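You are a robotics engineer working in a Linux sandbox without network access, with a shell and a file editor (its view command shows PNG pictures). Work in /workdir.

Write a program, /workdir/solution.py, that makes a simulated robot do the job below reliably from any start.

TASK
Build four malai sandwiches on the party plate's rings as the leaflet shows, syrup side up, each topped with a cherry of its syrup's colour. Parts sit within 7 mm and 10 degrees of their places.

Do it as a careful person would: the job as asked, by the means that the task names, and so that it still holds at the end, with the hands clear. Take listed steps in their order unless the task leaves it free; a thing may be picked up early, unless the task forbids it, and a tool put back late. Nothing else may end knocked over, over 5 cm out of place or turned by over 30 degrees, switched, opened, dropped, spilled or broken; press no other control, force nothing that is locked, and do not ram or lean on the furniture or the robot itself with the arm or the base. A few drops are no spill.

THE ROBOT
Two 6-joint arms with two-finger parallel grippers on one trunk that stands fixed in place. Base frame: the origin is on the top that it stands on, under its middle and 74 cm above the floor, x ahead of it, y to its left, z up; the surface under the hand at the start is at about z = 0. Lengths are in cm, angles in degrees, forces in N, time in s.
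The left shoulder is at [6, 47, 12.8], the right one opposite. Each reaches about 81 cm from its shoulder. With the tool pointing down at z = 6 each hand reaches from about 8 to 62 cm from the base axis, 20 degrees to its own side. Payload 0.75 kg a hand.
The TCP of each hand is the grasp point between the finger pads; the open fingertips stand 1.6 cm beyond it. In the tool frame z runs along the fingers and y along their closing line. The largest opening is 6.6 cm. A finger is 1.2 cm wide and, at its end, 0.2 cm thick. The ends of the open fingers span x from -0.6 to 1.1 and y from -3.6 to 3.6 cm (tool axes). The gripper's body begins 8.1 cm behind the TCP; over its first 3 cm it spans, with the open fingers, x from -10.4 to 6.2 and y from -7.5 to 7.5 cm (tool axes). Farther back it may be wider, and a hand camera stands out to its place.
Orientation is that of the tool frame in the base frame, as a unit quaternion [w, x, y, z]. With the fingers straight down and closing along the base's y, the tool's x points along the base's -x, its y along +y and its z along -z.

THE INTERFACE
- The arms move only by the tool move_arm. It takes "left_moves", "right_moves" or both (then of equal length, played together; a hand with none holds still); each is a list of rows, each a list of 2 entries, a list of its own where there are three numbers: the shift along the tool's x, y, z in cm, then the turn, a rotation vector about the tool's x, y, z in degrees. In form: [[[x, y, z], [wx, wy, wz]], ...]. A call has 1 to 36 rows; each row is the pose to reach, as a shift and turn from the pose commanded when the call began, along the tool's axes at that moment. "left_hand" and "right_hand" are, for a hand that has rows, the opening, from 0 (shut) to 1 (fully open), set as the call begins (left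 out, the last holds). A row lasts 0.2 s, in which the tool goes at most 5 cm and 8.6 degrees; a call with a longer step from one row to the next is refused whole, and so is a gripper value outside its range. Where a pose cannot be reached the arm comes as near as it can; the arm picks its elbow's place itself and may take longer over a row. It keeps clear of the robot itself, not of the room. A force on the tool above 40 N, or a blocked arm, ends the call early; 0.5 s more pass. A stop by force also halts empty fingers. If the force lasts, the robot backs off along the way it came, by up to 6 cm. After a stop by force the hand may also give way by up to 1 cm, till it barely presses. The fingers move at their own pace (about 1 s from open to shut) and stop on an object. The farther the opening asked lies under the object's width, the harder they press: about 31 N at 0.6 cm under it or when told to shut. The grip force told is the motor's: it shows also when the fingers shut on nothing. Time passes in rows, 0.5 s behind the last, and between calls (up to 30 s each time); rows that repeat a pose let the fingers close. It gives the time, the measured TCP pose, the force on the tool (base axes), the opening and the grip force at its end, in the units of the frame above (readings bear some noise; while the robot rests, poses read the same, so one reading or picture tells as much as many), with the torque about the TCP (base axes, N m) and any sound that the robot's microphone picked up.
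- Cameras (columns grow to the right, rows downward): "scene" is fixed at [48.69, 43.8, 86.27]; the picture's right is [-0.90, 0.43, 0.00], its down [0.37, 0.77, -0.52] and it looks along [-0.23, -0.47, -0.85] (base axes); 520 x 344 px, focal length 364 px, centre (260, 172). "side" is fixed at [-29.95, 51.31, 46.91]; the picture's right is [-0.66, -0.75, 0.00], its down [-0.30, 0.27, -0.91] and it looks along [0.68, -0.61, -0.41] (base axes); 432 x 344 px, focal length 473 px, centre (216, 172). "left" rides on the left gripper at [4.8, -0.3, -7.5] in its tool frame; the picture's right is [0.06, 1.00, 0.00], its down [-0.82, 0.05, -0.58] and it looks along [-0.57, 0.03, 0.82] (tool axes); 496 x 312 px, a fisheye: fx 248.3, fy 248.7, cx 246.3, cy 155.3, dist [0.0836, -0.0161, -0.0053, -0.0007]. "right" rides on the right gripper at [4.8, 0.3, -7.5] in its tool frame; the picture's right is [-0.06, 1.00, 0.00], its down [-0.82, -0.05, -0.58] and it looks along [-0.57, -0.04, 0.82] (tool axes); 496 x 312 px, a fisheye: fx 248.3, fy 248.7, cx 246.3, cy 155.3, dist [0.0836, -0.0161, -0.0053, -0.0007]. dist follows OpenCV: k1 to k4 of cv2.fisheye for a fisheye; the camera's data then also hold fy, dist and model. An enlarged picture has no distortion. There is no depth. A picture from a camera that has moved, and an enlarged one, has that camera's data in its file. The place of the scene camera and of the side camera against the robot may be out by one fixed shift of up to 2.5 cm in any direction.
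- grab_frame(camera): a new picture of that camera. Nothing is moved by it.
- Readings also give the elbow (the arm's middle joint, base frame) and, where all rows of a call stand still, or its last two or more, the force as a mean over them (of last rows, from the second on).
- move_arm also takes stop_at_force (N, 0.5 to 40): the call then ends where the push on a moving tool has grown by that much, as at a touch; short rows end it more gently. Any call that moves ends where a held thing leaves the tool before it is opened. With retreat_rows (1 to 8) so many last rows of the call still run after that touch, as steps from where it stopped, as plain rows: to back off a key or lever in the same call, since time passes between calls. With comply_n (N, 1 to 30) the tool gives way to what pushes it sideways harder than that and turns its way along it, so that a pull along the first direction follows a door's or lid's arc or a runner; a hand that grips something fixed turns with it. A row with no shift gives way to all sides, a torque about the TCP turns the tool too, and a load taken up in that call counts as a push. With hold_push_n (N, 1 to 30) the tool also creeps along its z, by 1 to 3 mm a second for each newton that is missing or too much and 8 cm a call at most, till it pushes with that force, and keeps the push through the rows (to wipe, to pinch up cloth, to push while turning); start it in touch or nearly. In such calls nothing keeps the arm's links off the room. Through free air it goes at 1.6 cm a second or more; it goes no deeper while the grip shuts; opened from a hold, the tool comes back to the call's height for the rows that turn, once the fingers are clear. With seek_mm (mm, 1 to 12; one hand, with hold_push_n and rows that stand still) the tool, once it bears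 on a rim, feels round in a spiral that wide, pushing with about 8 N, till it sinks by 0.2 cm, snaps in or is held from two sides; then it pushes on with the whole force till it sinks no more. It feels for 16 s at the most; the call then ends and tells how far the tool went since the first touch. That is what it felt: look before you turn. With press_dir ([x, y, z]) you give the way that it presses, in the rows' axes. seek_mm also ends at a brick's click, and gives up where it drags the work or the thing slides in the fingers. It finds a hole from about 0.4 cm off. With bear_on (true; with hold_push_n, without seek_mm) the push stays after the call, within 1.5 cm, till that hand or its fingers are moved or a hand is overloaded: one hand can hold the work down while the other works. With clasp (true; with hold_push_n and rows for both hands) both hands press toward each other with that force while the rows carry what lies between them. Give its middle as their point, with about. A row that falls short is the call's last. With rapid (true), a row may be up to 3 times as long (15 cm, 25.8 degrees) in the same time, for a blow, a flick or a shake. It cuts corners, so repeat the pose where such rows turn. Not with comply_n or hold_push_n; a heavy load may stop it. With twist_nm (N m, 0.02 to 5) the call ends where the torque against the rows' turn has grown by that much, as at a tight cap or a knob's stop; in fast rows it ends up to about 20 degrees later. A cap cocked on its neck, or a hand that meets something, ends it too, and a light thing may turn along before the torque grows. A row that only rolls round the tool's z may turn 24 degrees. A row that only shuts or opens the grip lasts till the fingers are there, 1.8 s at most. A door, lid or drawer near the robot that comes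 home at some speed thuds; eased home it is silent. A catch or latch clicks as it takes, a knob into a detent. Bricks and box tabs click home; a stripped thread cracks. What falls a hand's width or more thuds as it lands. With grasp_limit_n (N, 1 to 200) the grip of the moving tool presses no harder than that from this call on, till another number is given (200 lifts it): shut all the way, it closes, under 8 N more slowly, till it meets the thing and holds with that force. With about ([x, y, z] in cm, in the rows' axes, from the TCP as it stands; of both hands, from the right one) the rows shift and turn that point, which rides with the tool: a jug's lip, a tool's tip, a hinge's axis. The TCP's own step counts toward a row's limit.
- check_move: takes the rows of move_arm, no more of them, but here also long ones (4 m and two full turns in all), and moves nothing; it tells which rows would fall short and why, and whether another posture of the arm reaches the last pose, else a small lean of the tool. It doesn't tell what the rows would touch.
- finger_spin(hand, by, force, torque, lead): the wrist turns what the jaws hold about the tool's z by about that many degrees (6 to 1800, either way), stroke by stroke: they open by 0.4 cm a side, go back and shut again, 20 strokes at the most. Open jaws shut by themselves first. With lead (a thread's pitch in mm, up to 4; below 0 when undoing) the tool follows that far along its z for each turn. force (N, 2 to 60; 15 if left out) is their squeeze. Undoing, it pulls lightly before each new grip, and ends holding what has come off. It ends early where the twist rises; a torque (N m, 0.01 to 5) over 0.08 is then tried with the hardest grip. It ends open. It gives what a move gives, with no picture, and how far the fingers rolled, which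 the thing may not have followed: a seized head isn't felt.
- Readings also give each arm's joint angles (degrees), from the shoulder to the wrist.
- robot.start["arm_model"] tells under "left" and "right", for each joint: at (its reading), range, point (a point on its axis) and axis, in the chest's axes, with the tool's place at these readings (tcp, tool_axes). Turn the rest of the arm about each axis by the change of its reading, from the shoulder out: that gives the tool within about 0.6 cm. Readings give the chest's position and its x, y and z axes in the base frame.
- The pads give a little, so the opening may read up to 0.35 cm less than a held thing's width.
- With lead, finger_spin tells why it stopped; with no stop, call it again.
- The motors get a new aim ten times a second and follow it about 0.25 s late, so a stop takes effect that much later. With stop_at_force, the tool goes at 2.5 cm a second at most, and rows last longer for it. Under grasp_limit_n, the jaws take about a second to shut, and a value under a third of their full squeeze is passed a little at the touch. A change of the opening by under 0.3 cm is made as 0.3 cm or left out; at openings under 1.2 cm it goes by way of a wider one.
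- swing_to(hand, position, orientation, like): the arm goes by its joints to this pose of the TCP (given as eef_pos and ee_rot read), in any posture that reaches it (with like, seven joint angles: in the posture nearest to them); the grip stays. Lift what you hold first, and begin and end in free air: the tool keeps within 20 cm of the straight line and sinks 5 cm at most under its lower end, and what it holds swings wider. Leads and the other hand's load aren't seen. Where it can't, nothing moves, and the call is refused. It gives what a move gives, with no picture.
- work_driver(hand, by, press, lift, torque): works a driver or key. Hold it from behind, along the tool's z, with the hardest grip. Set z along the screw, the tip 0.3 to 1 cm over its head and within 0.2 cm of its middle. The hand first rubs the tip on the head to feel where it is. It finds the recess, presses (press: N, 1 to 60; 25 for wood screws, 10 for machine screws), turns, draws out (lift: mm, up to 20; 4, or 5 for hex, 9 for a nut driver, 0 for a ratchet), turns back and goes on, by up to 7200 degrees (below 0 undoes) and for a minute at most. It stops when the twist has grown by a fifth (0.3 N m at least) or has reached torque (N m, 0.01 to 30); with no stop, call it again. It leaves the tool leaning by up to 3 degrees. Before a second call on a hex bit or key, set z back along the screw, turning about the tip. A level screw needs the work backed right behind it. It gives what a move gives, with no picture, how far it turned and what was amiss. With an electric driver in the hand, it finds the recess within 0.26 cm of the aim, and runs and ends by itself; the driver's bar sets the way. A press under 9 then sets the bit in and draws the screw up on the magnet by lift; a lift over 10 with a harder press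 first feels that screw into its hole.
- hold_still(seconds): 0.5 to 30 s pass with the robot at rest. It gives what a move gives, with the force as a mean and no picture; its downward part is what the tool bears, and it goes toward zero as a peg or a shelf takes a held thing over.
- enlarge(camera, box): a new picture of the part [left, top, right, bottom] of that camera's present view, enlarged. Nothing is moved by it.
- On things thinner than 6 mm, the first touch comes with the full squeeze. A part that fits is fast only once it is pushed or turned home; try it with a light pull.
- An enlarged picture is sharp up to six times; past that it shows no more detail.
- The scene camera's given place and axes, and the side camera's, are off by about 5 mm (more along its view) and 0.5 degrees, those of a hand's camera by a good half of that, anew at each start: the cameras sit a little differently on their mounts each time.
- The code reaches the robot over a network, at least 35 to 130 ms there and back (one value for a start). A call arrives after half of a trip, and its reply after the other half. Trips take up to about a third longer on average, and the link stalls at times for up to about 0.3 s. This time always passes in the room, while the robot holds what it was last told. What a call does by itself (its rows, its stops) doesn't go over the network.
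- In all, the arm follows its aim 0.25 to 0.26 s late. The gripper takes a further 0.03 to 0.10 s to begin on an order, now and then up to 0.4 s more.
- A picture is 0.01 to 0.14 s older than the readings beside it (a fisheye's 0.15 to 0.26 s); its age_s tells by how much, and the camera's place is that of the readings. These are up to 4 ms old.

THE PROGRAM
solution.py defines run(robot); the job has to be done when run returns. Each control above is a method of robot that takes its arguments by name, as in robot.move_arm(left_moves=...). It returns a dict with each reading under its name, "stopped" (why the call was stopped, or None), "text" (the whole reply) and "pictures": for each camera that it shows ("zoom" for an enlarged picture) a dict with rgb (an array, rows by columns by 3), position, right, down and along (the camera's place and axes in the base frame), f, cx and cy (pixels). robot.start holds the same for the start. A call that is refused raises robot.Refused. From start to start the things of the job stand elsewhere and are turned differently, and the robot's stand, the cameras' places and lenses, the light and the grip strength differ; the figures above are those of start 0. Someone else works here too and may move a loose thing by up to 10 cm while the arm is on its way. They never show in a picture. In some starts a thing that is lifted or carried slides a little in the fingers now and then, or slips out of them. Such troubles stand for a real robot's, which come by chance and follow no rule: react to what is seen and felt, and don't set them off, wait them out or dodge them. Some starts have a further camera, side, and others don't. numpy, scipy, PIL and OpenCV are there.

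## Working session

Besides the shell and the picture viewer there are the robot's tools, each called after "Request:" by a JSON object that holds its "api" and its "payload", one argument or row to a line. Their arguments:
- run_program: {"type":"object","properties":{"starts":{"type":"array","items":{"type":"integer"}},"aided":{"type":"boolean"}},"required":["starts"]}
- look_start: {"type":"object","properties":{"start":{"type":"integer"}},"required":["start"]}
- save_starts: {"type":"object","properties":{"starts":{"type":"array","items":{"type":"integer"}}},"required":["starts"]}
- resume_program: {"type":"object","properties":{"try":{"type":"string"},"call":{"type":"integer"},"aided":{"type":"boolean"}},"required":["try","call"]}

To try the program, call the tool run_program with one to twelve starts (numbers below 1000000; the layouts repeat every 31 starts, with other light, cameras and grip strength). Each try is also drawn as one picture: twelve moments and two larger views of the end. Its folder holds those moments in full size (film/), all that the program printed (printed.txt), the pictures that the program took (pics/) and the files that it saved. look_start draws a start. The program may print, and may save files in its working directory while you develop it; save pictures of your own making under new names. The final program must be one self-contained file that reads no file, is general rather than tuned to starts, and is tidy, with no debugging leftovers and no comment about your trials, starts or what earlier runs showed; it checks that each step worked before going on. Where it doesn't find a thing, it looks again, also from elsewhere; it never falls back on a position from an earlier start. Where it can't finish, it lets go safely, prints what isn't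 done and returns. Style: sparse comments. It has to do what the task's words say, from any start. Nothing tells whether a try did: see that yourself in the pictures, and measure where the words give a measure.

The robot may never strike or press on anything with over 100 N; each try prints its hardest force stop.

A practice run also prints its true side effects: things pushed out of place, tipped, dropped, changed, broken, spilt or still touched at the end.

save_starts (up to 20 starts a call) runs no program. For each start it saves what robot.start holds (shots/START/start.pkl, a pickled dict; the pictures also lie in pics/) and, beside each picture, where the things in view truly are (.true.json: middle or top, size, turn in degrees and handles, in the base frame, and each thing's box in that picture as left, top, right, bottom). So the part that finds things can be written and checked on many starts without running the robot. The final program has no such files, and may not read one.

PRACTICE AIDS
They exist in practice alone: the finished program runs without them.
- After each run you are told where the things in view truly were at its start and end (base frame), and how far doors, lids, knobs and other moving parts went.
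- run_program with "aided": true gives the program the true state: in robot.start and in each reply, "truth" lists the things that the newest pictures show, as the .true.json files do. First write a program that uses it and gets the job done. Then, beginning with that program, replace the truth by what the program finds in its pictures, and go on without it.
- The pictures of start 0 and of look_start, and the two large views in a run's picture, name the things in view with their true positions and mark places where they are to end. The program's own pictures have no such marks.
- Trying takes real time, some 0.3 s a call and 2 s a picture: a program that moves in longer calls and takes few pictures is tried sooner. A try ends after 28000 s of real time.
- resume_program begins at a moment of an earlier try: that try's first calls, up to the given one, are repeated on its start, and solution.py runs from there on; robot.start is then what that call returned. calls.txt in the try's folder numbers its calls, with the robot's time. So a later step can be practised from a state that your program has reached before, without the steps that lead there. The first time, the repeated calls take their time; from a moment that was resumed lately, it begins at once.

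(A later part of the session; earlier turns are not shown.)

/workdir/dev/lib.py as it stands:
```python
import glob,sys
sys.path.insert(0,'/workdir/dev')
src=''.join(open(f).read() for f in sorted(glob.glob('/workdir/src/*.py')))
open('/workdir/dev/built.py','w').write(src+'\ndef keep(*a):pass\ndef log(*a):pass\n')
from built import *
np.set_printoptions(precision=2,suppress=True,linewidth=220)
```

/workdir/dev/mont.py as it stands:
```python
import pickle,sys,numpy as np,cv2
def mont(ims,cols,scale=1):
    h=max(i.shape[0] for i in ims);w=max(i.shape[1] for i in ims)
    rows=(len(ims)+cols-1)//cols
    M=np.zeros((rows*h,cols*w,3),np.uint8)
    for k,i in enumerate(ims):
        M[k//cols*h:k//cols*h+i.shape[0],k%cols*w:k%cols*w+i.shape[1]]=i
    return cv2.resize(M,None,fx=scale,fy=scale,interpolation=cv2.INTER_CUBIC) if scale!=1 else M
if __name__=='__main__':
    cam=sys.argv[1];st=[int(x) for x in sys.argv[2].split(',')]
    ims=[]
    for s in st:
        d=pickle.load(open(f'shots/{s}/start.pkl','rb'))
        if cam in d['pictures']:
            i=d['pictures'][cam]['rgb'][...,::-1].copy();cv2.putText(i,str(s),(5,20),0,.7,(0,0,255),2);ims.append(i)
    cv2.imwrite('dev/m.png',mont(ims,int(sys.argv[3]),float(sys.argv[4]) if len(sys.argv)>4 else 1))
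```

```bash
cd /workdir && cat src/e_job.py
```

```text
TILTS = np.radians([-20, -12, -5, 3, 10, 15, 20, 25])
TURNS = np.radians(np.arange(-100, 101, 5))


def grasp_point(base, heading, tilt):
    """Where the TCP holds a part, with the fingertips just above what the part lies on."""
    R = tool_axes(heading, tilt)
    lowest = min((R @ [x, 0, TIP_Z])[2] for x in TIP_X)
    pad = R @ [0.3, 0, TIP_Z - 0.4]
    return base + [-pad[0], -pad[1], 0.15 - lowest]


def watch_point(base, heading, tilt):
    return grasp_point(base, heading, tilt) - 6.5 * tool_axes(heading, tilt)[:, 2]


def opening_for(kind):
    return 2 * RADIUS[kind] + (1.3 if "cherry" in kind else 0.9)


def holds(arm, kind):
    return -0.9 < arm.width - 2 * RADIUS[kind] < 0.4


class Job:
    def __init__(self, robot):
        self.robot = robot
        self.arms = [Arm(robot, "left"), Arm(robot, "right")]
        self.busy = None
        self.plate = None
        self.plate_view = None
        self.stacks = [0] * 4
        self.tries = np.zeros((len(LAYERS), 4), int)
        self.loose = []
        self.fence = np.inf

    # Seeing

    def place_of(self, ring, layer):
        centre, R = self.plate
        return centre + R @ [*RINGS[ring], LEVELS[layer]]

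    def track_plate(self, arm, view):
        fit = self.plate and fit_plate(view, self.plate[0], self.plate[1], (12, 6, 3, 2))
        if not fit and (rough := spot_plate(view)):
            fit = fit_plate(view, *rough, (30, 20, 12, 6, 3, 2))
        if not fit:
            return
        centre, R, info = fit
        yaw = rotv(self.plate[1])[2] if self.plate else 0
        R = R @ rotm(UP * np.round((yaw - rotv(R)[2]) / (np.pi / 2)) * np.pi / 2)
        pos, axes = view.pos, view.R
        arm.learn(centre, R, info)
        arm.aim_camera(view)
        turn = view.R @ axes.T
        if self.plate is None or dist(pos, centre) < 18 or dist(self.plate[0], centre) > 2.5:
            self.plate, self.plate_view = (view.pos + turn @ (centre - pos), turn @ R), view

    def is_stacked(self, seen):
        """Whether a sighting is one of the parts already in place."""
        for ring, n in enumerate(self.stacks):
            for layer in range(n):
                place = self.place_of(ring, layer)
                if seen.doubt > 0.5 and dist(seen.base, place) < 3 + seen.doubt:
                    return True
                if seen.kind == LAYERS[layer][ring] and dist(seen.base, place) < 1.5 and seen.base[2] < place[2] + 0.4 + seen.doubt:
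                    return True
        return False

    def note(self, seen):
        """Enters a sighting in the list of loose parts and gives the entry."""
        if self.is_stacked(seen) or seen.base[0] > self.fence:
            return None
        for part in self.loose:
            alike = part.kind == seen.kind or {part.kind, seen.kind} == PALE
            if alike and dist(part.base, seen.base) < 2.4:
                if seen.doubt < max(1.2 * part.doubt, 0.5):
                    part.kind, part.base, part.doubt = seen.kind, seen.base, seen.doubt
                return part
        self.loose.append(seen)
        return seen

    def measure(self, view, part):
        """Fits a loose part anew; on top of a sandwich its height is known."""
        for ring, n in enumerate(self.stacks):
            if n and dist(part.base, place := self.place_of(ring, n)) < 1.5:
                return fit_part(view, part.kind, np.r_[part.base[:2], place[2]], stacked=True)
        return fit_part(view, part.kind, part.base, reach=0.9)

    def see(self, arm, *heights):
        """Takes a picture and follows the plate. Gives the view and the loose parts seen about these heights."""
        view = arm.look()
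        self.track_plate(arm, view)
        p = arm.pose()[0]
        seen = [part for z in heights for part in spot_parts(view, p, min(32, 8 + 1.2 * p[2]), z + 0.9)]
        return view, [part for part in dict.fromkeys(map(self.note, seen)) if part]

    def look_at(self, arm, point, away, *heights):
        """Looks at a point from that far beyond the fingers, in the easiest pose."""
        heading = arm.bearing(point)
        poses = [(point - tool_axes(heading, tilt) @ [-3.5, 0, away], heading, tilt) for tilt in TILTS]
        pose = min(poses, key=lambda pose: self.awkwardness(arm, *pose) + (pose[2] / 0.3) ** 2)
        if self.awkwardness(arm, *pose) > 12:
            return None, []
        self.take_turn(arm)
        self.travel(arm, *pose, FULL_OPEN)
        return self.see(arm, *heights)

    # Moving

    def take_turn(self, arm):
        """Clears the other arm out of the way."""
        if self.busy not in (None, arm):
            self.park(self.busy)
        self.busy = arm

    def park(self, arm):
        self.travel(arm, np.array([26, 34 * arm.side, 14.0]), -0.3 * arm.side, 0, FULL_OPEN)
        self.busy = None

    def rise(self, arm, z):
        p, R = arm.pose()
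        if p[2] < z - 0.4:
            arm.go(np.r_[p[:2], z], *attitude(R), pace=0.8)

    def travel(self, arm, p, heading, tilt, opening=None):
        self.rise(arm, 6.5 + 0.8 * max(self.stacks))
        if not arm.in_step:
            arm.get_in_step()
        arm.go(p, heading, tilt, opening)

    def carry_height(self, start, end):
        """A height for a part's underside that clears the rims and the stacks along the way."""
        top = 2.0
        for ring, n in enumerate(self.stacks):
            if min(dist(p, self.place_of(ring, 0)) for p in np.linspace(start, end, 20)) < 8:
                top = max(top, LEVELS[n])
        return max(top, start[2], end[2]) + 1.5

    # Planning

    def awkwardness(self, arm, p, heading, tilt):
        """The arm's strain in a pose, and how far the gripper's body reaches toward the leaflet."""
        nose = 10.4 * np.cos(tilt) - 8.1 * np.sin(tilt)
        front = p[0] + np.maximum(nose * np.cos(heading) + 3.5 * np.abs(np.sin(heading)), 7.5 * np.abs(np.sin(heading)))
        return arm.strain(p, heading, tilt) + (np.maximum(front - self.fence - 2, 0) / 1.5) ** 2

    def costs(self, arm, base, above):
        """The cost of every tilt (rows) and heading (columns) for a grasp at this place and the way up from it."""
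        heading, tilt = np.meshgrid(arm.bearing(base) + TURNS, TILTS)
        cost = np.maximum(*(self.awkwardness(arm, base + UP * (1.9 + z), heading, tilt) for z in (0, above)))
        return cost + 0.3 * ((tilt - 0.2) / 0.25) ** 2

    def stack_cost(self, part, headings):
        """How near the flaring fingers would come to the sandwiches beside a part."""
        cost, across = 0 * headings, np.c_[-np.sin(headings), np.cos(headings)]
        for ring, n in enumerate(self.stacks):
            rise = LEVELS[min(n, 3)] - part.base[2]
            to_stack = (self.place_of(ring, 0) - part.base)[:2]
            if n and rise > 0.3:
                span = opening_for(part.kind) / 2 + 0.2 + 0.8 * rise
                nearest = np.clip(across @ to_stack, -span, span)[:, None] * across
                cost += 10 * np.maximum(3.9 - np.linalg.norm(to_stack - nearest, axis=1), 0) ** 2
        return cost

    def options(self, arm, part, target, extra=0):
        """(cost, heading at the part, heading at the target, tilt), cheapest first. One tilt keeps the part level."""
        take, put = self.costs(arm, part.base, 6) + extra, self.costs(arm, target, 3.5)
        total = take + put.min(1)[:, None] + dist(part.base, target) / 40 + 3 * part.failures
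        order = np.unravel_index(np.argsort(total, axis=None)[:np.isfinite(total).sum()], total.shape)
        return [(total[i, j], arm.bearing(part.base) + TURNS[j], arm.bearing(target) + TURNS[put[i].argmin()], TILTS[i])
                for i, j in zip(*order)]

    def cheapest(self, parts, target):
        plans = [(found[0][0], arm, part) for arm in self.arms for part in parts if (found := self.options(arm, part, target))]
        return min(plans, key=lambda plan: plan[0], default=(np.inf, None, None))

    def next_move(self, layer):
        """(arm, part, ring, whether it stays there) for the hardest open ring, or None if no part is known for one."""
        rings = [ring for ring in range(4) if self.stacks[ring] == layer]
        moves = []
        for ring in rings:
            kind, target = LAYERS[layer][ring], self.place_of(ring, layer)
            parts = [part for part in self.loose if part.kind == kind and part.failures < 5]
            parts = [part for part in parts if dist(part.base, self.plate[0]) < 12] or parts
            cost, arm, part = self.cheapest(parts, target)
            move = (arm, part, ring, True)
            if cost > 6:
                # Out of one arm's reach: set it down on another open ring and take it anew from there.
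                for stop in rings:
                    halt = self.place_of(stop, layer)
                    first = self.cheapest([part for part in parts if dist(part.base, halt) > 3], halt)
                    both = first[0] + self.cheapest([Part(kind, halt)], target)[0] + 3
                    if stop != ring and both < cost and not self.obstacle(halt):
                        cost, move = both, (first[1], first[2], stop, False)
            if np.isfinite(cost):
                in_the_way = self.obstacle(target)
                on_plate = dist(move[1].base, self.plate[0]) < 12
                if in_the_way in (None, move[1]):
                    moves.append((200 - dist(move[1].base, target) if on_plate else cost, move))
        return max(moves, key=lambda m: m[0])[1] if moves else None

    def obstacle(self, target):
        return next((part for part in self.loose if dist(part.base, target) < RADIUS[part.kind] + 3.4), None)

    def first_allowed(self, arm, part, options):
        """The first option that doesn't bring the hand against the robot itself."""
        for option in options[:60]:
            _, heading, _, tilt = option
            if dist(part.base, arm.shoulder) > 26:
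                return option
            nearer = 0.7 * unit((arm.shoulder - part.base) * [1, 1, 0])
            if arm.can_reach([f(part.base + nearer, heading, tilt) for f in (watch_point, grasp_point)], heading, tilt):
                return option
        raise Blocked("no grasp is in reach")

    # Picking and placing

    def find_again(self, arm, part):
        """Looks at a part from near. Gives the view and the part, or its like nearest by, or None."""
        kind = part.kind
        view, seen = self.see(arm, part.base[2])
        if part not in seen:
            base, agreement = self.measure(view, part)
            same = agreement > 0.5 and np.linalg.norm(base - part.base) < 1.5 and name_part(view, base, "cherry" in kind) == kind
            if same and not self.is_stacked(Part(kind, base)):
                part.base = base
                return view, part
            self.loose.remove(part)
        return view, min((p for p in seen if p.kind == kind), key=lambda p: dist(p.base, part.base), default=None)

    def pick(self, arm, part, target):
        """Takes a part up. Gives it, where its base is in the tool frame, and the heading and tilt to put it down."""
        part.failures += 1
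        _, heading, _, tilt = self.first_allowed(arm, part, self.options(arm, part, target))
        self.travel(arm, watch_point(part.base, heading, tilt), heading, tilt, FULL_OPEN)
        expected = part.base
        view, part = self.find_again(arm, part)
        log("  hover", arm.name, np.degrees([heading, tilt]), part and (part.kind, part.base))  #D
        if part is None or dist(part.base, expected) > 2.5:
            return None
        headings = arm.bearing(part.base) + TURNS
        extra = 12 * crowding(view, part, headings) + self.stack_cost(part, headings)
        for failed in part.tried:
            extra += 4 * np.exp(-(wrap(headings - failed, np.pi) / 0.25) ** 2)
        _, heading, put_heading, tilt = self.first_allowed(arm, part, self.options(arm, part, target, extra))
        opening = opening_for(part.kind)
        for _ in range(4):
            aim = part.base
            arm.go(grasp_point(aim, heading, tilt) + UP * (HEIGHT[part.kind] + 1.2), heading, tilt, opening, pace=1.0)
            view, _ = self.see(arm)
            base, agreement = self.measure(view, part)
            log("  low", np.degrees([heading, tilt]), "crowd %.2f" % (extra[np.abs(headings - heading).argmin()] / 12), base, base - aim, "%.2f" % agreement, truth_error(part.kind, base))  #D
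            if agreement < 0.5:
                return None
            part.base = base
            if dist(grasp_point(base, heading, tilt), arm.pose()[0]) < 0.35:
                break
        part.tried.append(heading)
        left = arm.go(grasp_point(base, heading, tilt), heading, tilt, pace=0.6, touch=True)
        if left[2] < -0.35:
            return None
        arm.grip(0)
        p, R = arm.pose()
        log("  grip", left, arm.width, LAST[0][arm.name + "_grip_force"])  #D
        if not holds(arm, part.kind):
            arm.grip(opening)
            return None
        return part, ((base - p) @ R) * [1, 0, 1], put_heading, tilt

    def put(self, arm, part, hold, heading, tilt, ring, layer):
        """Carries the held part to a ring, measures both there and sets it down."""
        R = tool_axes(heading, tilt)
        height = self.carry_height(part.base, self.place_of(ring, layer))
        self.rise(arm, height - (R @ hold)[2])
        for _ in range(4):
            target = self.place_of(ring, layer)
            arm.go(np.r_[target[:2], height] - R @ hold, heading, tilt)
            view, _ = self.see(arm)
            p, axes = arm.pose()
            if not holds(arm, part.kind):
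                raise Blocked("the part left the fingers")
            squeeze = max(0, 1 - (arm.width + 0.1) / (2 * RADIUS[part.kind])) * ("cherry" not in part.kind)
            shape = np.eye(3) - squeeze * np.outer(axes[:, 1], axes[:, 1])
            base, agreement = fit_part(view, part.kind, p + axes @ hold, shape, slack=(0.5, 0.5, 0.2), reach=0.6)
            log("  carry", np.degrees([heading]), "slid", (base - p) @ axes - hold, "%.2f" % agreement, "plate", self.plate_view is view, self.place_of(ring, layer) - target, truth_error(part.kind, base, self.plate))  #D
            if agreement > 0.4:
                hold = (base - p) @ axes
            if self.plate_view is view and dist(self.place_of(ring, layer), p + axes @ hold) < 0.5:
                break
            height = max(height - 1, target[2] + 1.8) if self.plate_view is view else height + 1.5
        left = arm.go(self.place_of(ring, layer) - R @ hold - UP * 0.05, heading, tilt, pace=0.5, touch=True)
        log("  down", left, arm.width)  #D
        arm.grip(opening_for(part.kind))
        self.rise(arm, arm.pose()[0][2] + 3)

    def inspect(self, arm, ring, layer, tolerance):
        """Whether the part of this layer lies in its place. One that lies a little off is listed as loose."""
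        kind = LAYERS[layer][ring]
        view, _ = self.look_at(arm, 0.65 * self.place_of(ring, layer) + 0.35 * self.plate[0], 12)
        if view is None:
            return False
        place = self.place_of(ring, layer)
        base, agreement = fit_part(view, kind, place, self.plate[1], stacked=True)
        log("  check", kind, ring, base - place, "%.2f" % agreement, self.plate_view is view, truth_error(kind, base, self.plate, place))  #D
        if agreement < 0.5 or name_part(view, base, "cherry" in kind) != kind:
            return False
        if dist(base, place) > tolerance:
            self.loose.append(Part(kind, base))
        return dist(base, place) <= tolerance

    def transfer(self, arm, part, ring, layer, stays):
        """Brings one part to a ring. Whatever goes wrong, the list of loose parts is brought up to date."""
        self.take_turn(arm)
        try:
            if held := self.pick(arm, part, self.place_of(ring, layer)):
                part = held[0]
                self.loose.remove(part)
                self.put(arm, *held, ring, layer)
                if self.inspect(arm, ring, layer, stays * (0.4 if self.tries[layer, ring] < 2 else 0.6) - 1e-6):
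                    self.stacks[ring] += 1
                    return
                self.tries[layer, ring] += stays
                spot = self.place_of(ring, layer)
            else:
                spot = part.base
        except Blocked as e:
            log("blocked", e)  #D
            self.let_go(arm, part.kind)
            spot = arm.pose()[0] * [1, 1, 0]
        self.look_around(arm, spot)

    def look_around(self, arm, spot):
        """Lists anew what lies round a spot, on the sandwiches too."""
        heights = [0.4, LEVELS[min(max(self.stacks), 3)]][:1 + (dist(spot, self.plate[0]) < 15 and max(self.stacks) > 0)]
        _, seen = self.look_at(arm, spot, 10, *heights)
        log("  around", spot, [(p.kind, p.base) for p in seen])  #D

    def let_go(self, arm, kind):
        """Opens the fingers; a part still in them is first lowered onto what lies below."""
        arm.grip(0) if arm.width < opening_for(kind) - 0.4 else None
        p, R = arm.pose()
        if holds(arm, kind):
            below = [LEVELS[n] for ring, n in enumerate(self.stacks) if dist(p, self.place_of(ring, 0)) < 5]
            heading, tilt = attitude(R)
            arm.go(grasp_point(np.r_[p[:2], max(below + [0.5])], heading, tilt), heading, tilt, pace=0.5, touch=True)
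        arm.grip(opening_for(kind))

    # The whole job

    def survey(self, arm):
        self.take_turn(arm)
        for x, y, z, heading, tilt in ((34, 38, 20, 0, 0), (24, 38, 20, 0, -5), (18, 32, 18, -90, -15), (24, 22, 22, 0, -5), (34, 22, 20, 0, 0)):
            self.travel(arm, np.array([x, y * arm.side, z], float), np.radians(heading * arm.side), np.radians(tilt), FULL_OPEN)
            self.see(arm, 0.4)

    def calibrate(self, arm):
        self.take_turn(arm)
        centre = self.plate[0] * [1, 1, 0]
        toward = unit((centre - arm.shoulder) * [1, 1, 0])
        for back, z, turn, tilt in ((9, 12, 0.6, 0.25), (10, 14, 0, 0), (8, 10, -0.5, 0.25)):
            self.travel(arm, centre - toward * back + UP * z, arm.bearing(centre) + turn * arm.side, tilt)
            self.see(arm, 0.4)
        log("calibrated", arm.name, np.degrees(arm.state[:6]), arm.state[6:], arm.cam_shifts[-1], len(arm.cam_shifts))  #D

    def search(self, layer):
        """Looks over the whole table, from nearer and nearer, until there is a part to move."""
        for away, step in ((18, 14), (11, 10)):
            spots = [np.array([x, y, 0.0]) for x in np.arange(14, self.fence, step) for y in np.arange(-50, 46, step)]
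            for arm in sorted(self.arms, key=lambda arm: arm is not self.busy):
                mine = [spot for spot in spots if (spot[1] - self.plate[0][1]) * arm.side > -step / 2]
                while mine:
                    mine.sort(key=lambda spot: dist(spot, arm.pose()[0]))
                    self.look_at(arm, mine.pop(0), away, 0.4)
                    if move := self.next_move(layer):
                        return move
        return None

    def review(self):
        """Looks at the top of every sandwich again, and takes back what isn't in its place."""
        for ring in range(4):
            layer, arm = self.stacks[ring] - 1, self.busy
            if not self.inspect(arm, ring, layer, 0.55):
                self.stacks[ring] -= 1
                self.look_around(arm, self.place_of(ring, layer))

    def run(self):
        for arm in self.arms:
            self.see(arm)
            self.park(arm)
        for arm in self.arms[::-1]:
            self.survey(arm)
            self.calibrate(arm)
        self.fence = max([part.base[0] + 5 for part in self.loose if "cherry" not in part.kind] + [self.plate[0][0] + 14])
        self.loose = [part for part in self.loose if part.base[0] < self.fence]
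        log("parts", [(p.kind, *p.base.round(1).tolist()) for p in self.loose], "plate", self.plate[0])  #D
        for _ in range(45):
            layer = min(self.stacks)
            if layer == len(LAYERS):
                break
            move = self.next_move(layer) or self.search(layer)
            if move is None:
                log("no move")  #D
                break
            arm, part, ring, stays = move
            log("MOVE", arm.name, part.kind, part.base, "to", ring, stays)  #D
            self.transfer(arm, part, ring, layer, stays)
            if min(self.stacks) > layer:
                self.review()
        self.park(self.busy)
        log("END", self.stacks)  #D


def run(robot):
    Job(robot).run()
```

```bash
cd /workdir && cat src/z_dev.txt; cat dev/sum.py; cat dev/views.py; cat dev/e1.py
```

```text
import pickle, traceback
np.set_printoptions(precision=2, suppress=True, linewidth=200)
LOG, KEPT, MOVES, LAST, TRUTH, FORCES = [], [], [], [None], [None], [0]
AB = {'red syrup round': 'red', 'green syrup round': 'green', 'malai cheese disc': 'cheese', 'small white bread round': 'bread', 'red candied cherry': 'red cherry', 'green candied cherry': 'green cherry', 'party plate': 'plate'}
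def log(*a):
    LOG.append('[%d] ' % len(KEPT) + ' '.join(str(x) for x in a))
def keep(arm, view):
    KEPT.append((arm.name, arm.width, arm.pose(), view, TRUTH[0]))
def truth_error(kind, base, plate=None, place=None):
    if not TRUTH[0]: return ''
    T = [(AB.get(t['name']), np.array(t['centre']), t) for t in TRUTH[0]]
    c = min((c for k, c, _ in T if k == kind), key=lambda c: np.linalg.norm(c - base), default=None)
    if c is None or dist(c, base) > 3: return 'T?'
    c = c - UP * HEIGHT[kind] / 2
    P = [(c0, t) for k, c0, t in T if k == 'plate']
    if plate is None or not P: return 'Tabs %s' % (base - c)
    c = c - P[0][0] * [1, 1, 0]
    out = 'Trel %s' % (base - plate[0] - c)
    if place is not None:
        rings = np.c_[RINGS, [0] * 4] @ rotm(UP * np.radians(P[0][1]['yaw'])).T
        out += ' TRUE off %s plate %s %s' % (min((c - r for r in rings), key=lambda d: dist(d, [0, 0])), P[0][0][:2], P[0][1]['yaw'])
    return out
class Proxy:
    def __init__(s, r): s.r, s.start, s.Refused = r, r.start, r.Refused
    def __getattr__(s, n):
        def f(**k):
            reply = getattr(s.r, n)(**k)
            if n == 'grab_frame': TRUTH[0] = reply.get('truth')
            if n == 'move_arm':
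                LAST[0] = reply
                for a in ('left', 'right'):
                    if a + '_moves' in k:
                        if reply[a + '_grip_force'] > 5.5: log('   FORCE', a, reply[a + '_grip_force'], reply[a + '_grip_width'], k.get(a + '_hand'))
                        FORCES.append(reply[a + '_grip_force'])
                if 'sound' in reply['text'].lower() or 'heard' in reply['text'].lower(): log('   SOUND', [l for l in reply['text'].split('\n') if 'sound' in l.lower() or 'heard' in l.lower()])
            return reply
        return f
_run = run
def run(robot):
    try:
        _run(Proxy(robot))
    except Exception:
        log(traceback.format_exc()); print(traceback.format_exc()[-400:])
    open('log.txt', 'w').write('\n'.join(LOG) + '\n')
    pickle.dump([dict(arm=n, width=w, pose=p, pos=v.pos, R=v.R, f=v.f, c=v.c, k=v.k, truth=t, jpg=cv2.imencode('.png', v.rgb.astype(np.uint8))[1]) for n, w, p, v, t in KEPT], open('views.pkl', 'wb'))
    pickle.dump(MOVES, open('moves.pkl', 'wb'))
    print('views', len(KEPT), 'moves', sum('MOVE' in l for l in LOG), 'blocked', sum('blocked' in l for l in LOG), 'grip', max(FORCES), LOG[-1][:60], 't', LAST[0] and LAST[0]['clock'])
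# summary of runs: true final errors from the last views / events
import sys,re,glob,pickle,numpy as np
for d in sorted(glob.glob('/workdir/runs/'+sys.argv[1]+'_*')):
    L=open(d+'/log.txt').read().split('\n')
    ev=[l[:int(sys.argv[2]) if len(sys.argv)>2 else 150] for l in L if re.search(r'!!|blocked|SOUND|FORCE|around|no move|Error|plate False| False T| False $|search|END',l)]
    print('==',d.split('/')[-1],'moves',sum('MOVE' in l for l in L))
    for l in ev[:25]:print('  ',l)
from lib import *
from mont import mont
import pickle
def views(run):
    out=[]
    for d in pickle.load(open(f'/workdir/runs/{run}/views.pkl','rb')):
        v=View.__new__(View);v.rgb=cv2.imdecode(d['jpg'],1).astype(np.float32);v.pos,v.R,v.f,v.c,v.k=d['pos'],d['R'],d['f'],d['c'],d['k']
        v.free=np.ones(v.rgb.shape[:2],np.float32);v.arm=d['arm'];v.width=d['width'];v.pose=d["pose"];v.truth=d.get("truth")
        if v.pose is not None:v.hide_fingers(*v.pose,v.width)
        out.append(v)
    return [None]+out
if __name__=='__main__':
    V=views(sys.argv[1]);ims=[]
    for i in sys.argv[2].split(','):
        im=V[int(i)].rgb.astype(np.uint8)[...,::-1].copy();cv2.putText(im,i,(3,300),0,.6,(0,255,255),2);ims.append(im)
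    cv2.imwrite('/workdir/dev/m.png',mont(ims,int(sys.argv[3]) if len(sys.argv)>3 else 3,float(sys.argv[4]) if len(sys.argv)>4 else 1))
# gather truth-referenced samples near the plate
from views import *
import glob,os,pickle
AB={'red syrup round':'red','green syrup round':'green','malai cheese disc':'cheese','small white bread round':'bread','red candied cherry':'red cherry','green candied cherry':'green cherry'}
def samples(run):
    f=f'runs/{run}/samples.pkl';V=views(run)
    if not os.path.exists(f):
        S=[]
        for i,v in enumerate(V):
            if not v or not v.truth:continue
            P=[t for t in v.truth if t['name']=='party plate']
            if not P or dist(v.pose[0],P[0]['centre'])>16:continue
            c0=np.r_[P[0]['centre'][:2],0];R0=rotm(UP*np.radians(P[0]['yaw']))
            fit=fit_plate(v,c0,R0,(24,12,6,3,2))
            if not fit:continue
            c,R,_=fit;T=[(AB[t['name']],np.array(t['centre'])) for t in v.truth if t['name'] in AB]
            for k,x in T:
                if dist(x,c0)>11:continue
                b=c+R@R0.T@(x-UP*HEIGHT[k]/2-c0)
                held=v.width<2*RADIUS[k]+.2 and np.linalg.norm(b-v.pose[0])<3
                if not held and (any(dist(x,y)<2 and 0<y[2]-x[2]<2 for _,y in T) or v.width<6.2 and dist(b,v.pose[0])>1.5):continue
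                S.append((i,k,b,R,held))
        pickle.dump(S,open(f,'wb'))
    return [(V[i],i,*r) for i,*r in pickle.load(open(f,'rb'))]
def shape(v,k):
    s=max(0,1-(v.width+.1)/2/RADIUS[k])*('cherry' not in k);y=v.pose[1][:,1];return np.eye(3)-s*np.outer(y,y)
if __name__=='__main__':
    rng=np.random.default_rng(0);st={}
    for run in sys.argv[1:]:
        for v,i,k,b,R,held in samples(run):
            X,al,o=outline(v,k,b,np.eye(3));vis=v.sample((X+.2*o)[None])[1].mean()
            if not held and(v.width<6.2 or vis<.9 or np.linalg.norm(b-v.pos)>24):continue
            d=np.r_[rng.uniform(-.3,.3,2),0]
            if held:
                e,ag=fit_part(v,k,b+d,shape(v,k),slack=(.5,.5,.2),reach=.6);err=(e-b)@v.pose[1]
            else:
                e,ag=fit_part(v,k,b+d,R,stacked=True);u=unit((b-v.pos)*[1,1,0]);err=np.array([u,np.cross(UP,u),UP])@(e-b)
            st.setdefault(('cherry' if 'cherry' in k else 'syrup' if k in('red','green') else k,held),[]).append([*err,ag,i])
    for k,s in sorted(st.items()):
        s=np.array(s);print(k,len(s),'mean',s[:,:3].mean(0),'sd',s[:,:3].std(0),'max',np.abs(s[:,:3]).max(0),'ag',np.percentile(s[:,3],[0,10,50]),'worst',s[s[:,3].argmin(),4],s[np.abs(s[:,:2]).max(1).argmax(),4])
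```

View /workdir/start0/pics/000_scene.png

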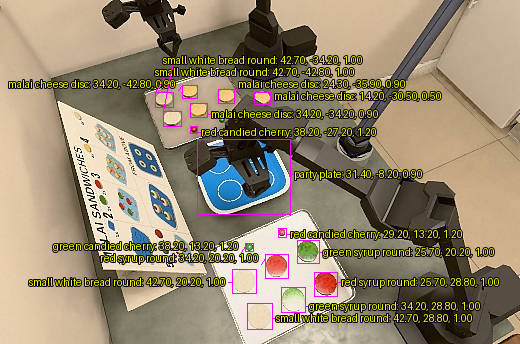

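```bash
cd /workdir && ls runs | tail -30 && ls runs/011_start28 && cut -c1-230 runs/011_start28/log.txt | head -120
```

```text
003_start15
004_start0
005_start10
005_start17
005_start2
006_start31
006_start34
006_start36
006_start38
006_start41
006_start44
006_start47
006_start50
006_start52
006_start55
006_start58
006_start61
007_start16
008_start0
009_start0
009_start31
010_start0
011_start1
011_start13
011_start16
011_start28
011_start30
012_start62
013_start62
014_start30
calls.txt
film
film.png
log.txt
moves.pkl
pics
printed.txt
samples.pkl
solution.py
views.pkl
[10] calibrated right [ 1.21  0.47 -0.4  -2.55  2.89  5.03] [-0.05 30.68 -7.04 -0.04] [-0.42  0.04  0.17] 5
[18] calibrated left [-0.64 -0.16  0.04  1.82 -0.22 -0.29] [-0.16 31.81 -7.44 -0.06] [-0.22 -0.09 -0.11] 5
[18] parts [('cheese', 33.6, -42.8, 0.4), ('cheese', 33.4, -34.1, 0.4), ('bread', 42.1, -42.8, 0.4), ('bread', 41.8, -33.9, 0.4), ('red cherry', 37.4, -27.1, 0.4), ('cheese', 22.6, -45.3, 0.4), ('cheese', 16.5, -31.5, 0.4), ('gree
[18] MOVE left green [25.67 19.95  0.4 ] to 1 True
[19]   hover left [-18.96  25.  ] ('green', array([25.68, 19.93,  0.3 ]))
[20]   low [-18.96  25.  ] crowd 0.00 [25.68 19.96  0.29] [-0.    0.03 -0.01] 0.94 Tabs [-0.02 -0.24 -0.11]
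[20]   grip [ 0.17 -0.07  0.11] 5.16 2.4
[21]   carry [-62.91] slid [-0.01  0.03  0.18] 0.73 plate False [0. 0. 0.] Trel [ 0.08 -0.22 -0.09]
[22]   carry [-62.91] slid [-0.   -0.   -0.01] 0.73 plate True [-0.08  0.02  0.04] Trel [ 0.16 -0.22 -0.15]
[22]   down [ 0.02 -0.19  0.02] 4.84
[23]   check green 1 [-0.07  0.31 -0.  ] 0.94 True Trel [ 0.07 -0.05 -0.04] TRUE off [-0.15  0.34  0.5 ] plate [31.9 -7.2] -93.0
[23] MOVE left red [34.16 19.9   0.4 ] to 3 True
[24]   hover left [-68.88  20.  ] ('red', array([34.23, 20.13,  0.26]))
[25]   low [-68.57  20.  ] crowd 0.00 [34.23 20.14  0.33] [-0.    0.01  0.06] 0.97 Tabs [ 0.03 -0.06 -0.07]
[25]    FORCE left 8.0 4.99 0.0
[25]   grip [ 0.13 -0.06  0.14] 4.92 1.9
[26]   carry [-70.43] slid [-0.04  0.01  0.1 ] 0.73 plate True [ 0.02 -0.12  0.11] Trel [ 0.1  -0.1  -0.11]
[26]   down [ 0.02 -0.14  0.11] 4.9
[26]    go left [ 26.74 -11.36   5.31] left [ 0.03  0.16 -0.41] 
[26]    go left [26.55 -5.06 11.6 ] left [0.05 0.02 0.41] 
[27]   check red 3 [-0.08  0.27  0.  ] 0.97 True Trel [ 0.07 -0.06  0.01] TRUE off [-0.16  0.35  0.5 ] plate [31.9 -7.2] -93.0
[27] MOVE left red [25.72 28.64  0.31] to 0 True
[28]   hover left [-42.93  10.  ] ('red', array([25.62, 28.69,  0.33]))
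[29]   low [-42.98  10.  ] crowd 0.00 [25.61 28.68  0.34] [-0.02 -0.01  0.01] 0.95 Tabs [ 0.01 -0.12 -0.06]
[29]    FORCE left 8.7 4.77 0.0
[29]   grip [ 0.02 -0.06  0.17] 4.79 2.7
[30]   carry [-58.36] slid [0.01 0.01 0.03] 0.75 plate True [ 0.03 -0.03  0.03] Trel [ 0.11 -0.01 -0.11]
[30]   down [0.13 0.02 0.04] 4.79
[31]   check red 0 [0.14 0.06 0.  ] 0.97 True Trel [ 0.03 -0.04  0.02] TRUE off [0.14 0.07 0.5 ] plate [31.5 -7.5] -92.0
[31] MOVE left green [34.11 28.65  0.4 ] to 2 True
[32]   hover left [-33.1  10. ] ('green', array([34.14, 28.71,  0.32]))
[33]   low [-38.  10.] crowd 0.00 [34.15 28.72  0.34] [0.01 0.01 0.02] 0.94 Tabs [ 0.05 -0.08 -0.06]
[33]    FORCE left 6.5 4.9 0.0
[33]   grip [-0.    0.01  0.17] 4.69 3.6
[34]   carry [-67.17] slid [0.01 0.   0.07] 0.73 plate True [ 0.12 -0.17  0.05] Trel [-0.04  0.07 -0.13]
[34]   down [ 0.03 -0.06 -0.04] 4.69
[35]   check green 2 [-0.    0.03  0.  ] 0.89 True Trel [-0.    0.03  0.01] TRUE off [0.03 0.04 0.5 ] plate [31.5 -7.5] -92.0
[36]   check red 0 [0.14 0.07 0.  ] 0.95 True Trel [ 0.02 -0.03 -0.01] TRUE off [0.14 0.07 0.5 ] plate [31.5 -7.5] -92.0
[37]   check green 1 [-0.09  0.31 -0.  ] 0.89 True Trel [ 0.02 -0.08  0.  ] TRUE off [-0.13  0.36  0.5 ] plate [31.5 -7.5] -92.0
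[38]   check green 2 [-0.01  0.03  0.  ] 0.89 True Trel [-0.01  0.02  0.01] TRUE off [0.03 0.04 0.5 ] plate [31.5 -7.5] -92.0
[39]   check red 3 [-0.08  0.28  0.  ] 0.98 True Trel [ 0.02 -0.02  0.01] TRUE off [-0.14  0.33  0.5 ] plate [31.5 -7.5] -92.0
[39] MOVE right cheese [ 33.38 -34.14   0.4 ] to 2 True
[40]   hover right [25.19 10.  ] ('cheese', array([ 33.33, -34.08,   0.43]))
[41]   low [25.34 10.  ] crowd 0.00 [ 33.28 -34.14   0.44] [-0.05 -0.06  0.  ] 1.00 Tabs [-0.92  0.06 -0.01]
[41]   grip [-0.02 -0.06 -0.04] 4.95 2.6
[42]   carry [64.62] slid [-0.01 -0.03  0.12] 0.69 plate True [-1.24  0.14 -0.08] Trel [-0.04  0.07 -0.07]
[43]   carry [64.62] slid [-0.02  0.01  0.04] 0.73 plate True [-0.02  0.    0.01] Trel [ 0.02  0.1  -0.1 ]
[43]   down [-0.06 -0.05 -0.17] 4.95
[44]   check cheese 2 [-0.07 -0.12 -0.  ] 1.00 True Trel [-0.13 -0.09  0.02] TRUE off [ 0.03 -0.06  1.65] plate [31.5 -7.5] -92.0
[45]   around [25.77 -2.59  1.65] [('cheese', array([25.74, -2.65,  1.54])), ('red cherry', array([27.8 , 13.68,  0.4 ])), ('green cherry', array([38.23, 13.12,  0.4 ]))]
[45] MOVE left cheese [25.74 -2.65  1.54] to 2 True
[46]   hover left [-68.31  10.  ] ('cheese', array([26.86, -2.67,  1.75]))
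[47]   low [-92.21  10.  ] crowd 1.08 [27.   -2.74  1.67] [ 0.13 -0.07 -0.08] 1.00 Tabs [-0.   -0.04  0.02]
[47]   grip [-0.04  0.14  0.06] 4.94 3.4
[48]   carry [-68.28] slid [-0.1   0.02  0.21] 0.72 plate True [-0.07  0.01  0.  ] Trel [ 0.1  -0.1  -0.17]
[48]   down [-0.1   0.    0.03] 4.94
[49]   check cheese 2 [0.02 0.15 0.  ] 1.00 True Trel [0.02 0.04 0.02] TRUE off [0.03 0.14 1.65] plate [31.5 -7.5] -92.0
[49] MOVE right cheese [ 33.41 -42.73   0.45] to 0 True
[50]   hover right [ 8.9 10. ] ('cheese', array([ 33.32, -42.76,   0.42]))
[51]   low [ 8.86 10.  ] crowd 0.00 [ 33.28 -42.73   0.41] [-0.05  0.03 -0.  ] 1.00 Tabs [-0.92  0.07 -0.04]
[51]   grip [-0.03 -0.05 -0.01] 4.88 4.7
[52]   carry [55.31] slid [ 0.03 -0.01  0.04] 0.75 plate True [-1.27  0.19 -0.01] Trel [ 0.01  0.08 -0.05]
[53]   carry [55.31] slid [-0.01 -0.    0.02] 0.75 plate True [-0.04 -0.02 -0.01] Trel [ 0.01  0.16 -0.03]
[53]   down [-0.07  0.15 -0.12] 4.88
[54]   check cheese 0 [-0.06 -0.24  0.  ] 1.00 True Trel [-0.11  0.01  0.02] TRUE off [ 0.04 -0.23  1.65] plate [31.5 -7.5] -92.0
[54] MOVE right cheese [ 22.65 -45.32   0.4 ] to 1 True
[55]   hover right [-9.17 10.  ] ('cheese', array([ 22.45, -45.24,   0.53]))
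[56]   low [41.18 -5.  ] crowd 0.54 [ 22.46 -45.25   0.51] [ 0.01 -0.01 -0.02] 1.00 Tabs [-0.94 -0.05  0.06]
[56]   grip [-0.08  0.03  0.02] 4.92 2.5
[57]   carry [50.27] slid [ 0.01 -0.01  0.03] 0.75 plate True [-0.03  0.01  0.  ] Trel [ 0.08  0.07 -0.07]
[57]   down [-0.2   0.04 -0.03] 4.92
[58]   check cheese 1 [ 0.18 -0.07  0.  ] 0.81 True Trel [ 0.02 -0.02  0.01] TRUE off [ 0.17 -0.04  1.65] plate [31.5 -7.5] -92.0
[58] MOVE right cheese [ 16.47 -31.52   0.4 ] to 3 True
[59]   hover right [45.96 -5.  ] ('cheese', array([ 16.37, -31.56,   0.28]))
[60]   low [16.15 -5.  ] crowd 0.01 [ 16.31 -31.53   0.16] [-0.05  0.03 -0.13] 1.00 Tabs [-1.09 -0.03  0.11]
[60]   grip [-0.03 -0.08  0.07] 4.94 3.4
[61]   carry [61.04] slid [-0.01 -0.01  0.12] 0.77 plate True [ 0.05 -0.02  0.02] Trel [ 0.04 -0.11 -0.05]
[61]   down [0.04 0.06 0.04] 4.94
[62]   check cheese 3 [-0.04 -0.07  0.  ] 0.92 True Trel [ 0.01 -0.02  0.02] TRUE off [-0.04 -0.07  1.65] plate [31.5 -7.5] -92.0
[63]   check cheese 0 [-0.05 -0.24  0.  ] 0.97 True Trel [-0.1   0.    0.02] TRUE off [ 0.04 -0.23  1.65] plate [31.5 -7.5] -92.0
[64]   check cheese 1 [ 0.17 -0.05  0.  ] 0.81 True Trel [0.02 0.01 0.02] TRUE off [ 0.17 -0.04  1.65] plate [31.5 -7.5] -92.0
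[65]   check cheese 2 [ 0.01  0.04 -0.  ] 1.00 True Trel [-0.05 -0.11  0.01] TRUE off [0.03 0.14 1.65] plate [31.5 -7.5] -92.0
[66]   check cheese 3 [-0.03 -0.08  0.  ] 0.89 True Trel [ 0.02 -0.02  0.02] TRUE off [-0.04 -0.07  1.65] plate [31.5 -7.5] -92.0
[66] MOVE left bread [42.53 20.15  0.4 ] to 2 True
[67]   hover left [-56.3  15. ] ('bread', array([42.64, 20.17,  0.34]))
[68]   low [-56.19  15.  ] crowd 0.00 [42.63 20.19  0.37] [-0.01  0.02  0.03] 0.88 Tabs [ 0.03 -0.01 -0.03]
[68]   grip [-0.08 -0.05 -0.07] 4.84 2.3
[69]   carry [-68.36] slid [ 0.05  0.02 -0.05] 0.61 plate True [ 1.25 -0.06  0.03] Trel [-0.    0.07  0.02]
[70]   carry [-68.36] slid [ 0.   -0.01 -0.01] 0.66 plate True [ 0.02 -0.02  0.02] Trel [-0.03  0.08 -0.06]
[70]   down [-0.05  0.05 -0.03] 4.84
[71]   check bread 2 [ 0.11 -0.19  0.  ] 0.90 True Trel [ 0.01 -0.01  0.06] TRUE off [ 0.13 -0.16  2.5 ] plate [31.5 -7.5] -92.0
[71] MOVE right bread [ 41.79 -34.01   0.48] to 0 True
[72]   hover right [ 4.98 15.  ] ('bread', array([ 41.71, -34.1 ,   0.31]))
[73]   low [ 4.89 15.  ] crowd 0.00 [ 41.67 -34.1    0.3 ] [-0.04  0.   -0.01] 0.94 Tabs [-1.03  0.1  -0.1 ]
[73]    FORCE right 7.9 4.63 0.0
[73]   grip [-0.07 -0.06 -0.09] 4.72 3.3
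[74]   carry [55.34] slid [ 0.15  0.   -0.14] 0.70 plate False [0. 0. 0.] Trel [-1.34  0.01  0.11]
[75]   carry [55.34] slid [-0.01  0.02  0.02] 0.75 plate False [0. 0. 0.] Trel [-1.43  0.13  0.06]
[76]   carry [55.34] slid [-0.    0.01  0.  ] 0.70 plate False [0. 0. 0.] Trel [-1.42  0.12  0.12]
[77]   carry [55.34] slid [ 0.  0. -0.] 0.66 plate False [0. 0. 0.] Trel [-1.42  0.16  0.11]
[77]   down [-0.14  0.08 -0.21] 4.72
[78]   check bread 0 [ 1.19 -0.07  0.  ] 0.19 True Trel [-0.36  0.19  0.01] TRUE off [ 1.54 -0.23  2.5 ] plate [31.5 -7.5] -92.0
[79]   around [35.03 -3.03  2.49] [('green cherry', array([38.23, 13.12,  0.4 ]))]
[79] MOVE right bread [ 41.66 -42.56   0.52] to 0 True
[80]   hover right [ 2.13 15.  ] ('bread', array([ 41.72, -42.7 ,   0.35]))
[81]   low [ 1.9 15. ] crowd 0.00 [ 41.71 -42.68   0.32] [-0.01  0.02 -0.03] 1.00 Tabs [-0.99  0.12 -0.08]
[81]   grip [-0.24  0.03 -0.02] 4.75 3.4
[82]   carry [56.57] slid [ 0.18 -0.07 -0.49] 0.44 plate False [0. 0. 0.] Trel [-0.14 -0.24  0.38]
[83]   carry [56.57] slid [-0.05  0.1   0.35] 0.50 plate False [0. 0. 0.] Trel [-0.23 -0.05  0.12]
[84]   carry [56.57] slid [-0.03 -0.    0.06] 0.50 plate False [0. 0. 0.] Trel [-0.17  0.04  0.14]
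[85]   carry [56.57] slid [-0.11 -0.01  0.14] 0.59 plate False [0. 0. 0.] Trel [-0.08  0.13  0.04]
[85]    go right [35.16 -2.87  4.34] left [-0.26 -0.2  -0.68] touch
[85]   down [-0.26 -0.2  -0.68] 4.77
[86]   check bread 0 [0.45 1.25 0.  ] 0.63 True Trel [ 0.41  0.99 -1.17] TRUE off [0.04 0.27 3.7 ] plate [31.5 -7.5] -92.0
[87]   around [35.06 -2.97  2.53] [('green cherry', array([38.23, 13.12,  0.4 ]))]
[87] MOVE left bread [35.52 -1.71  2.53] to 0 True
[88]   hover left [-58.78  10.  ] ('bread', array([35.43, -1.85,  3.25]))
[89]   low [-118.92   15.  ] crowd 0.15 [35.3  -1.88  4.08] [-0.13 -0.03  0.83] 0.28 Tabs [-1.1   0.82  0.38]
[90]   around [35.43 -1.85  3.25] [('bread', array([37.87, -3.38,  2.33])), ('red cherry', array([ 37.09, -26.79,   0.4 ]))]
[90] MOVE right bread [37.87 -3.38  2.33] to 1 True
```

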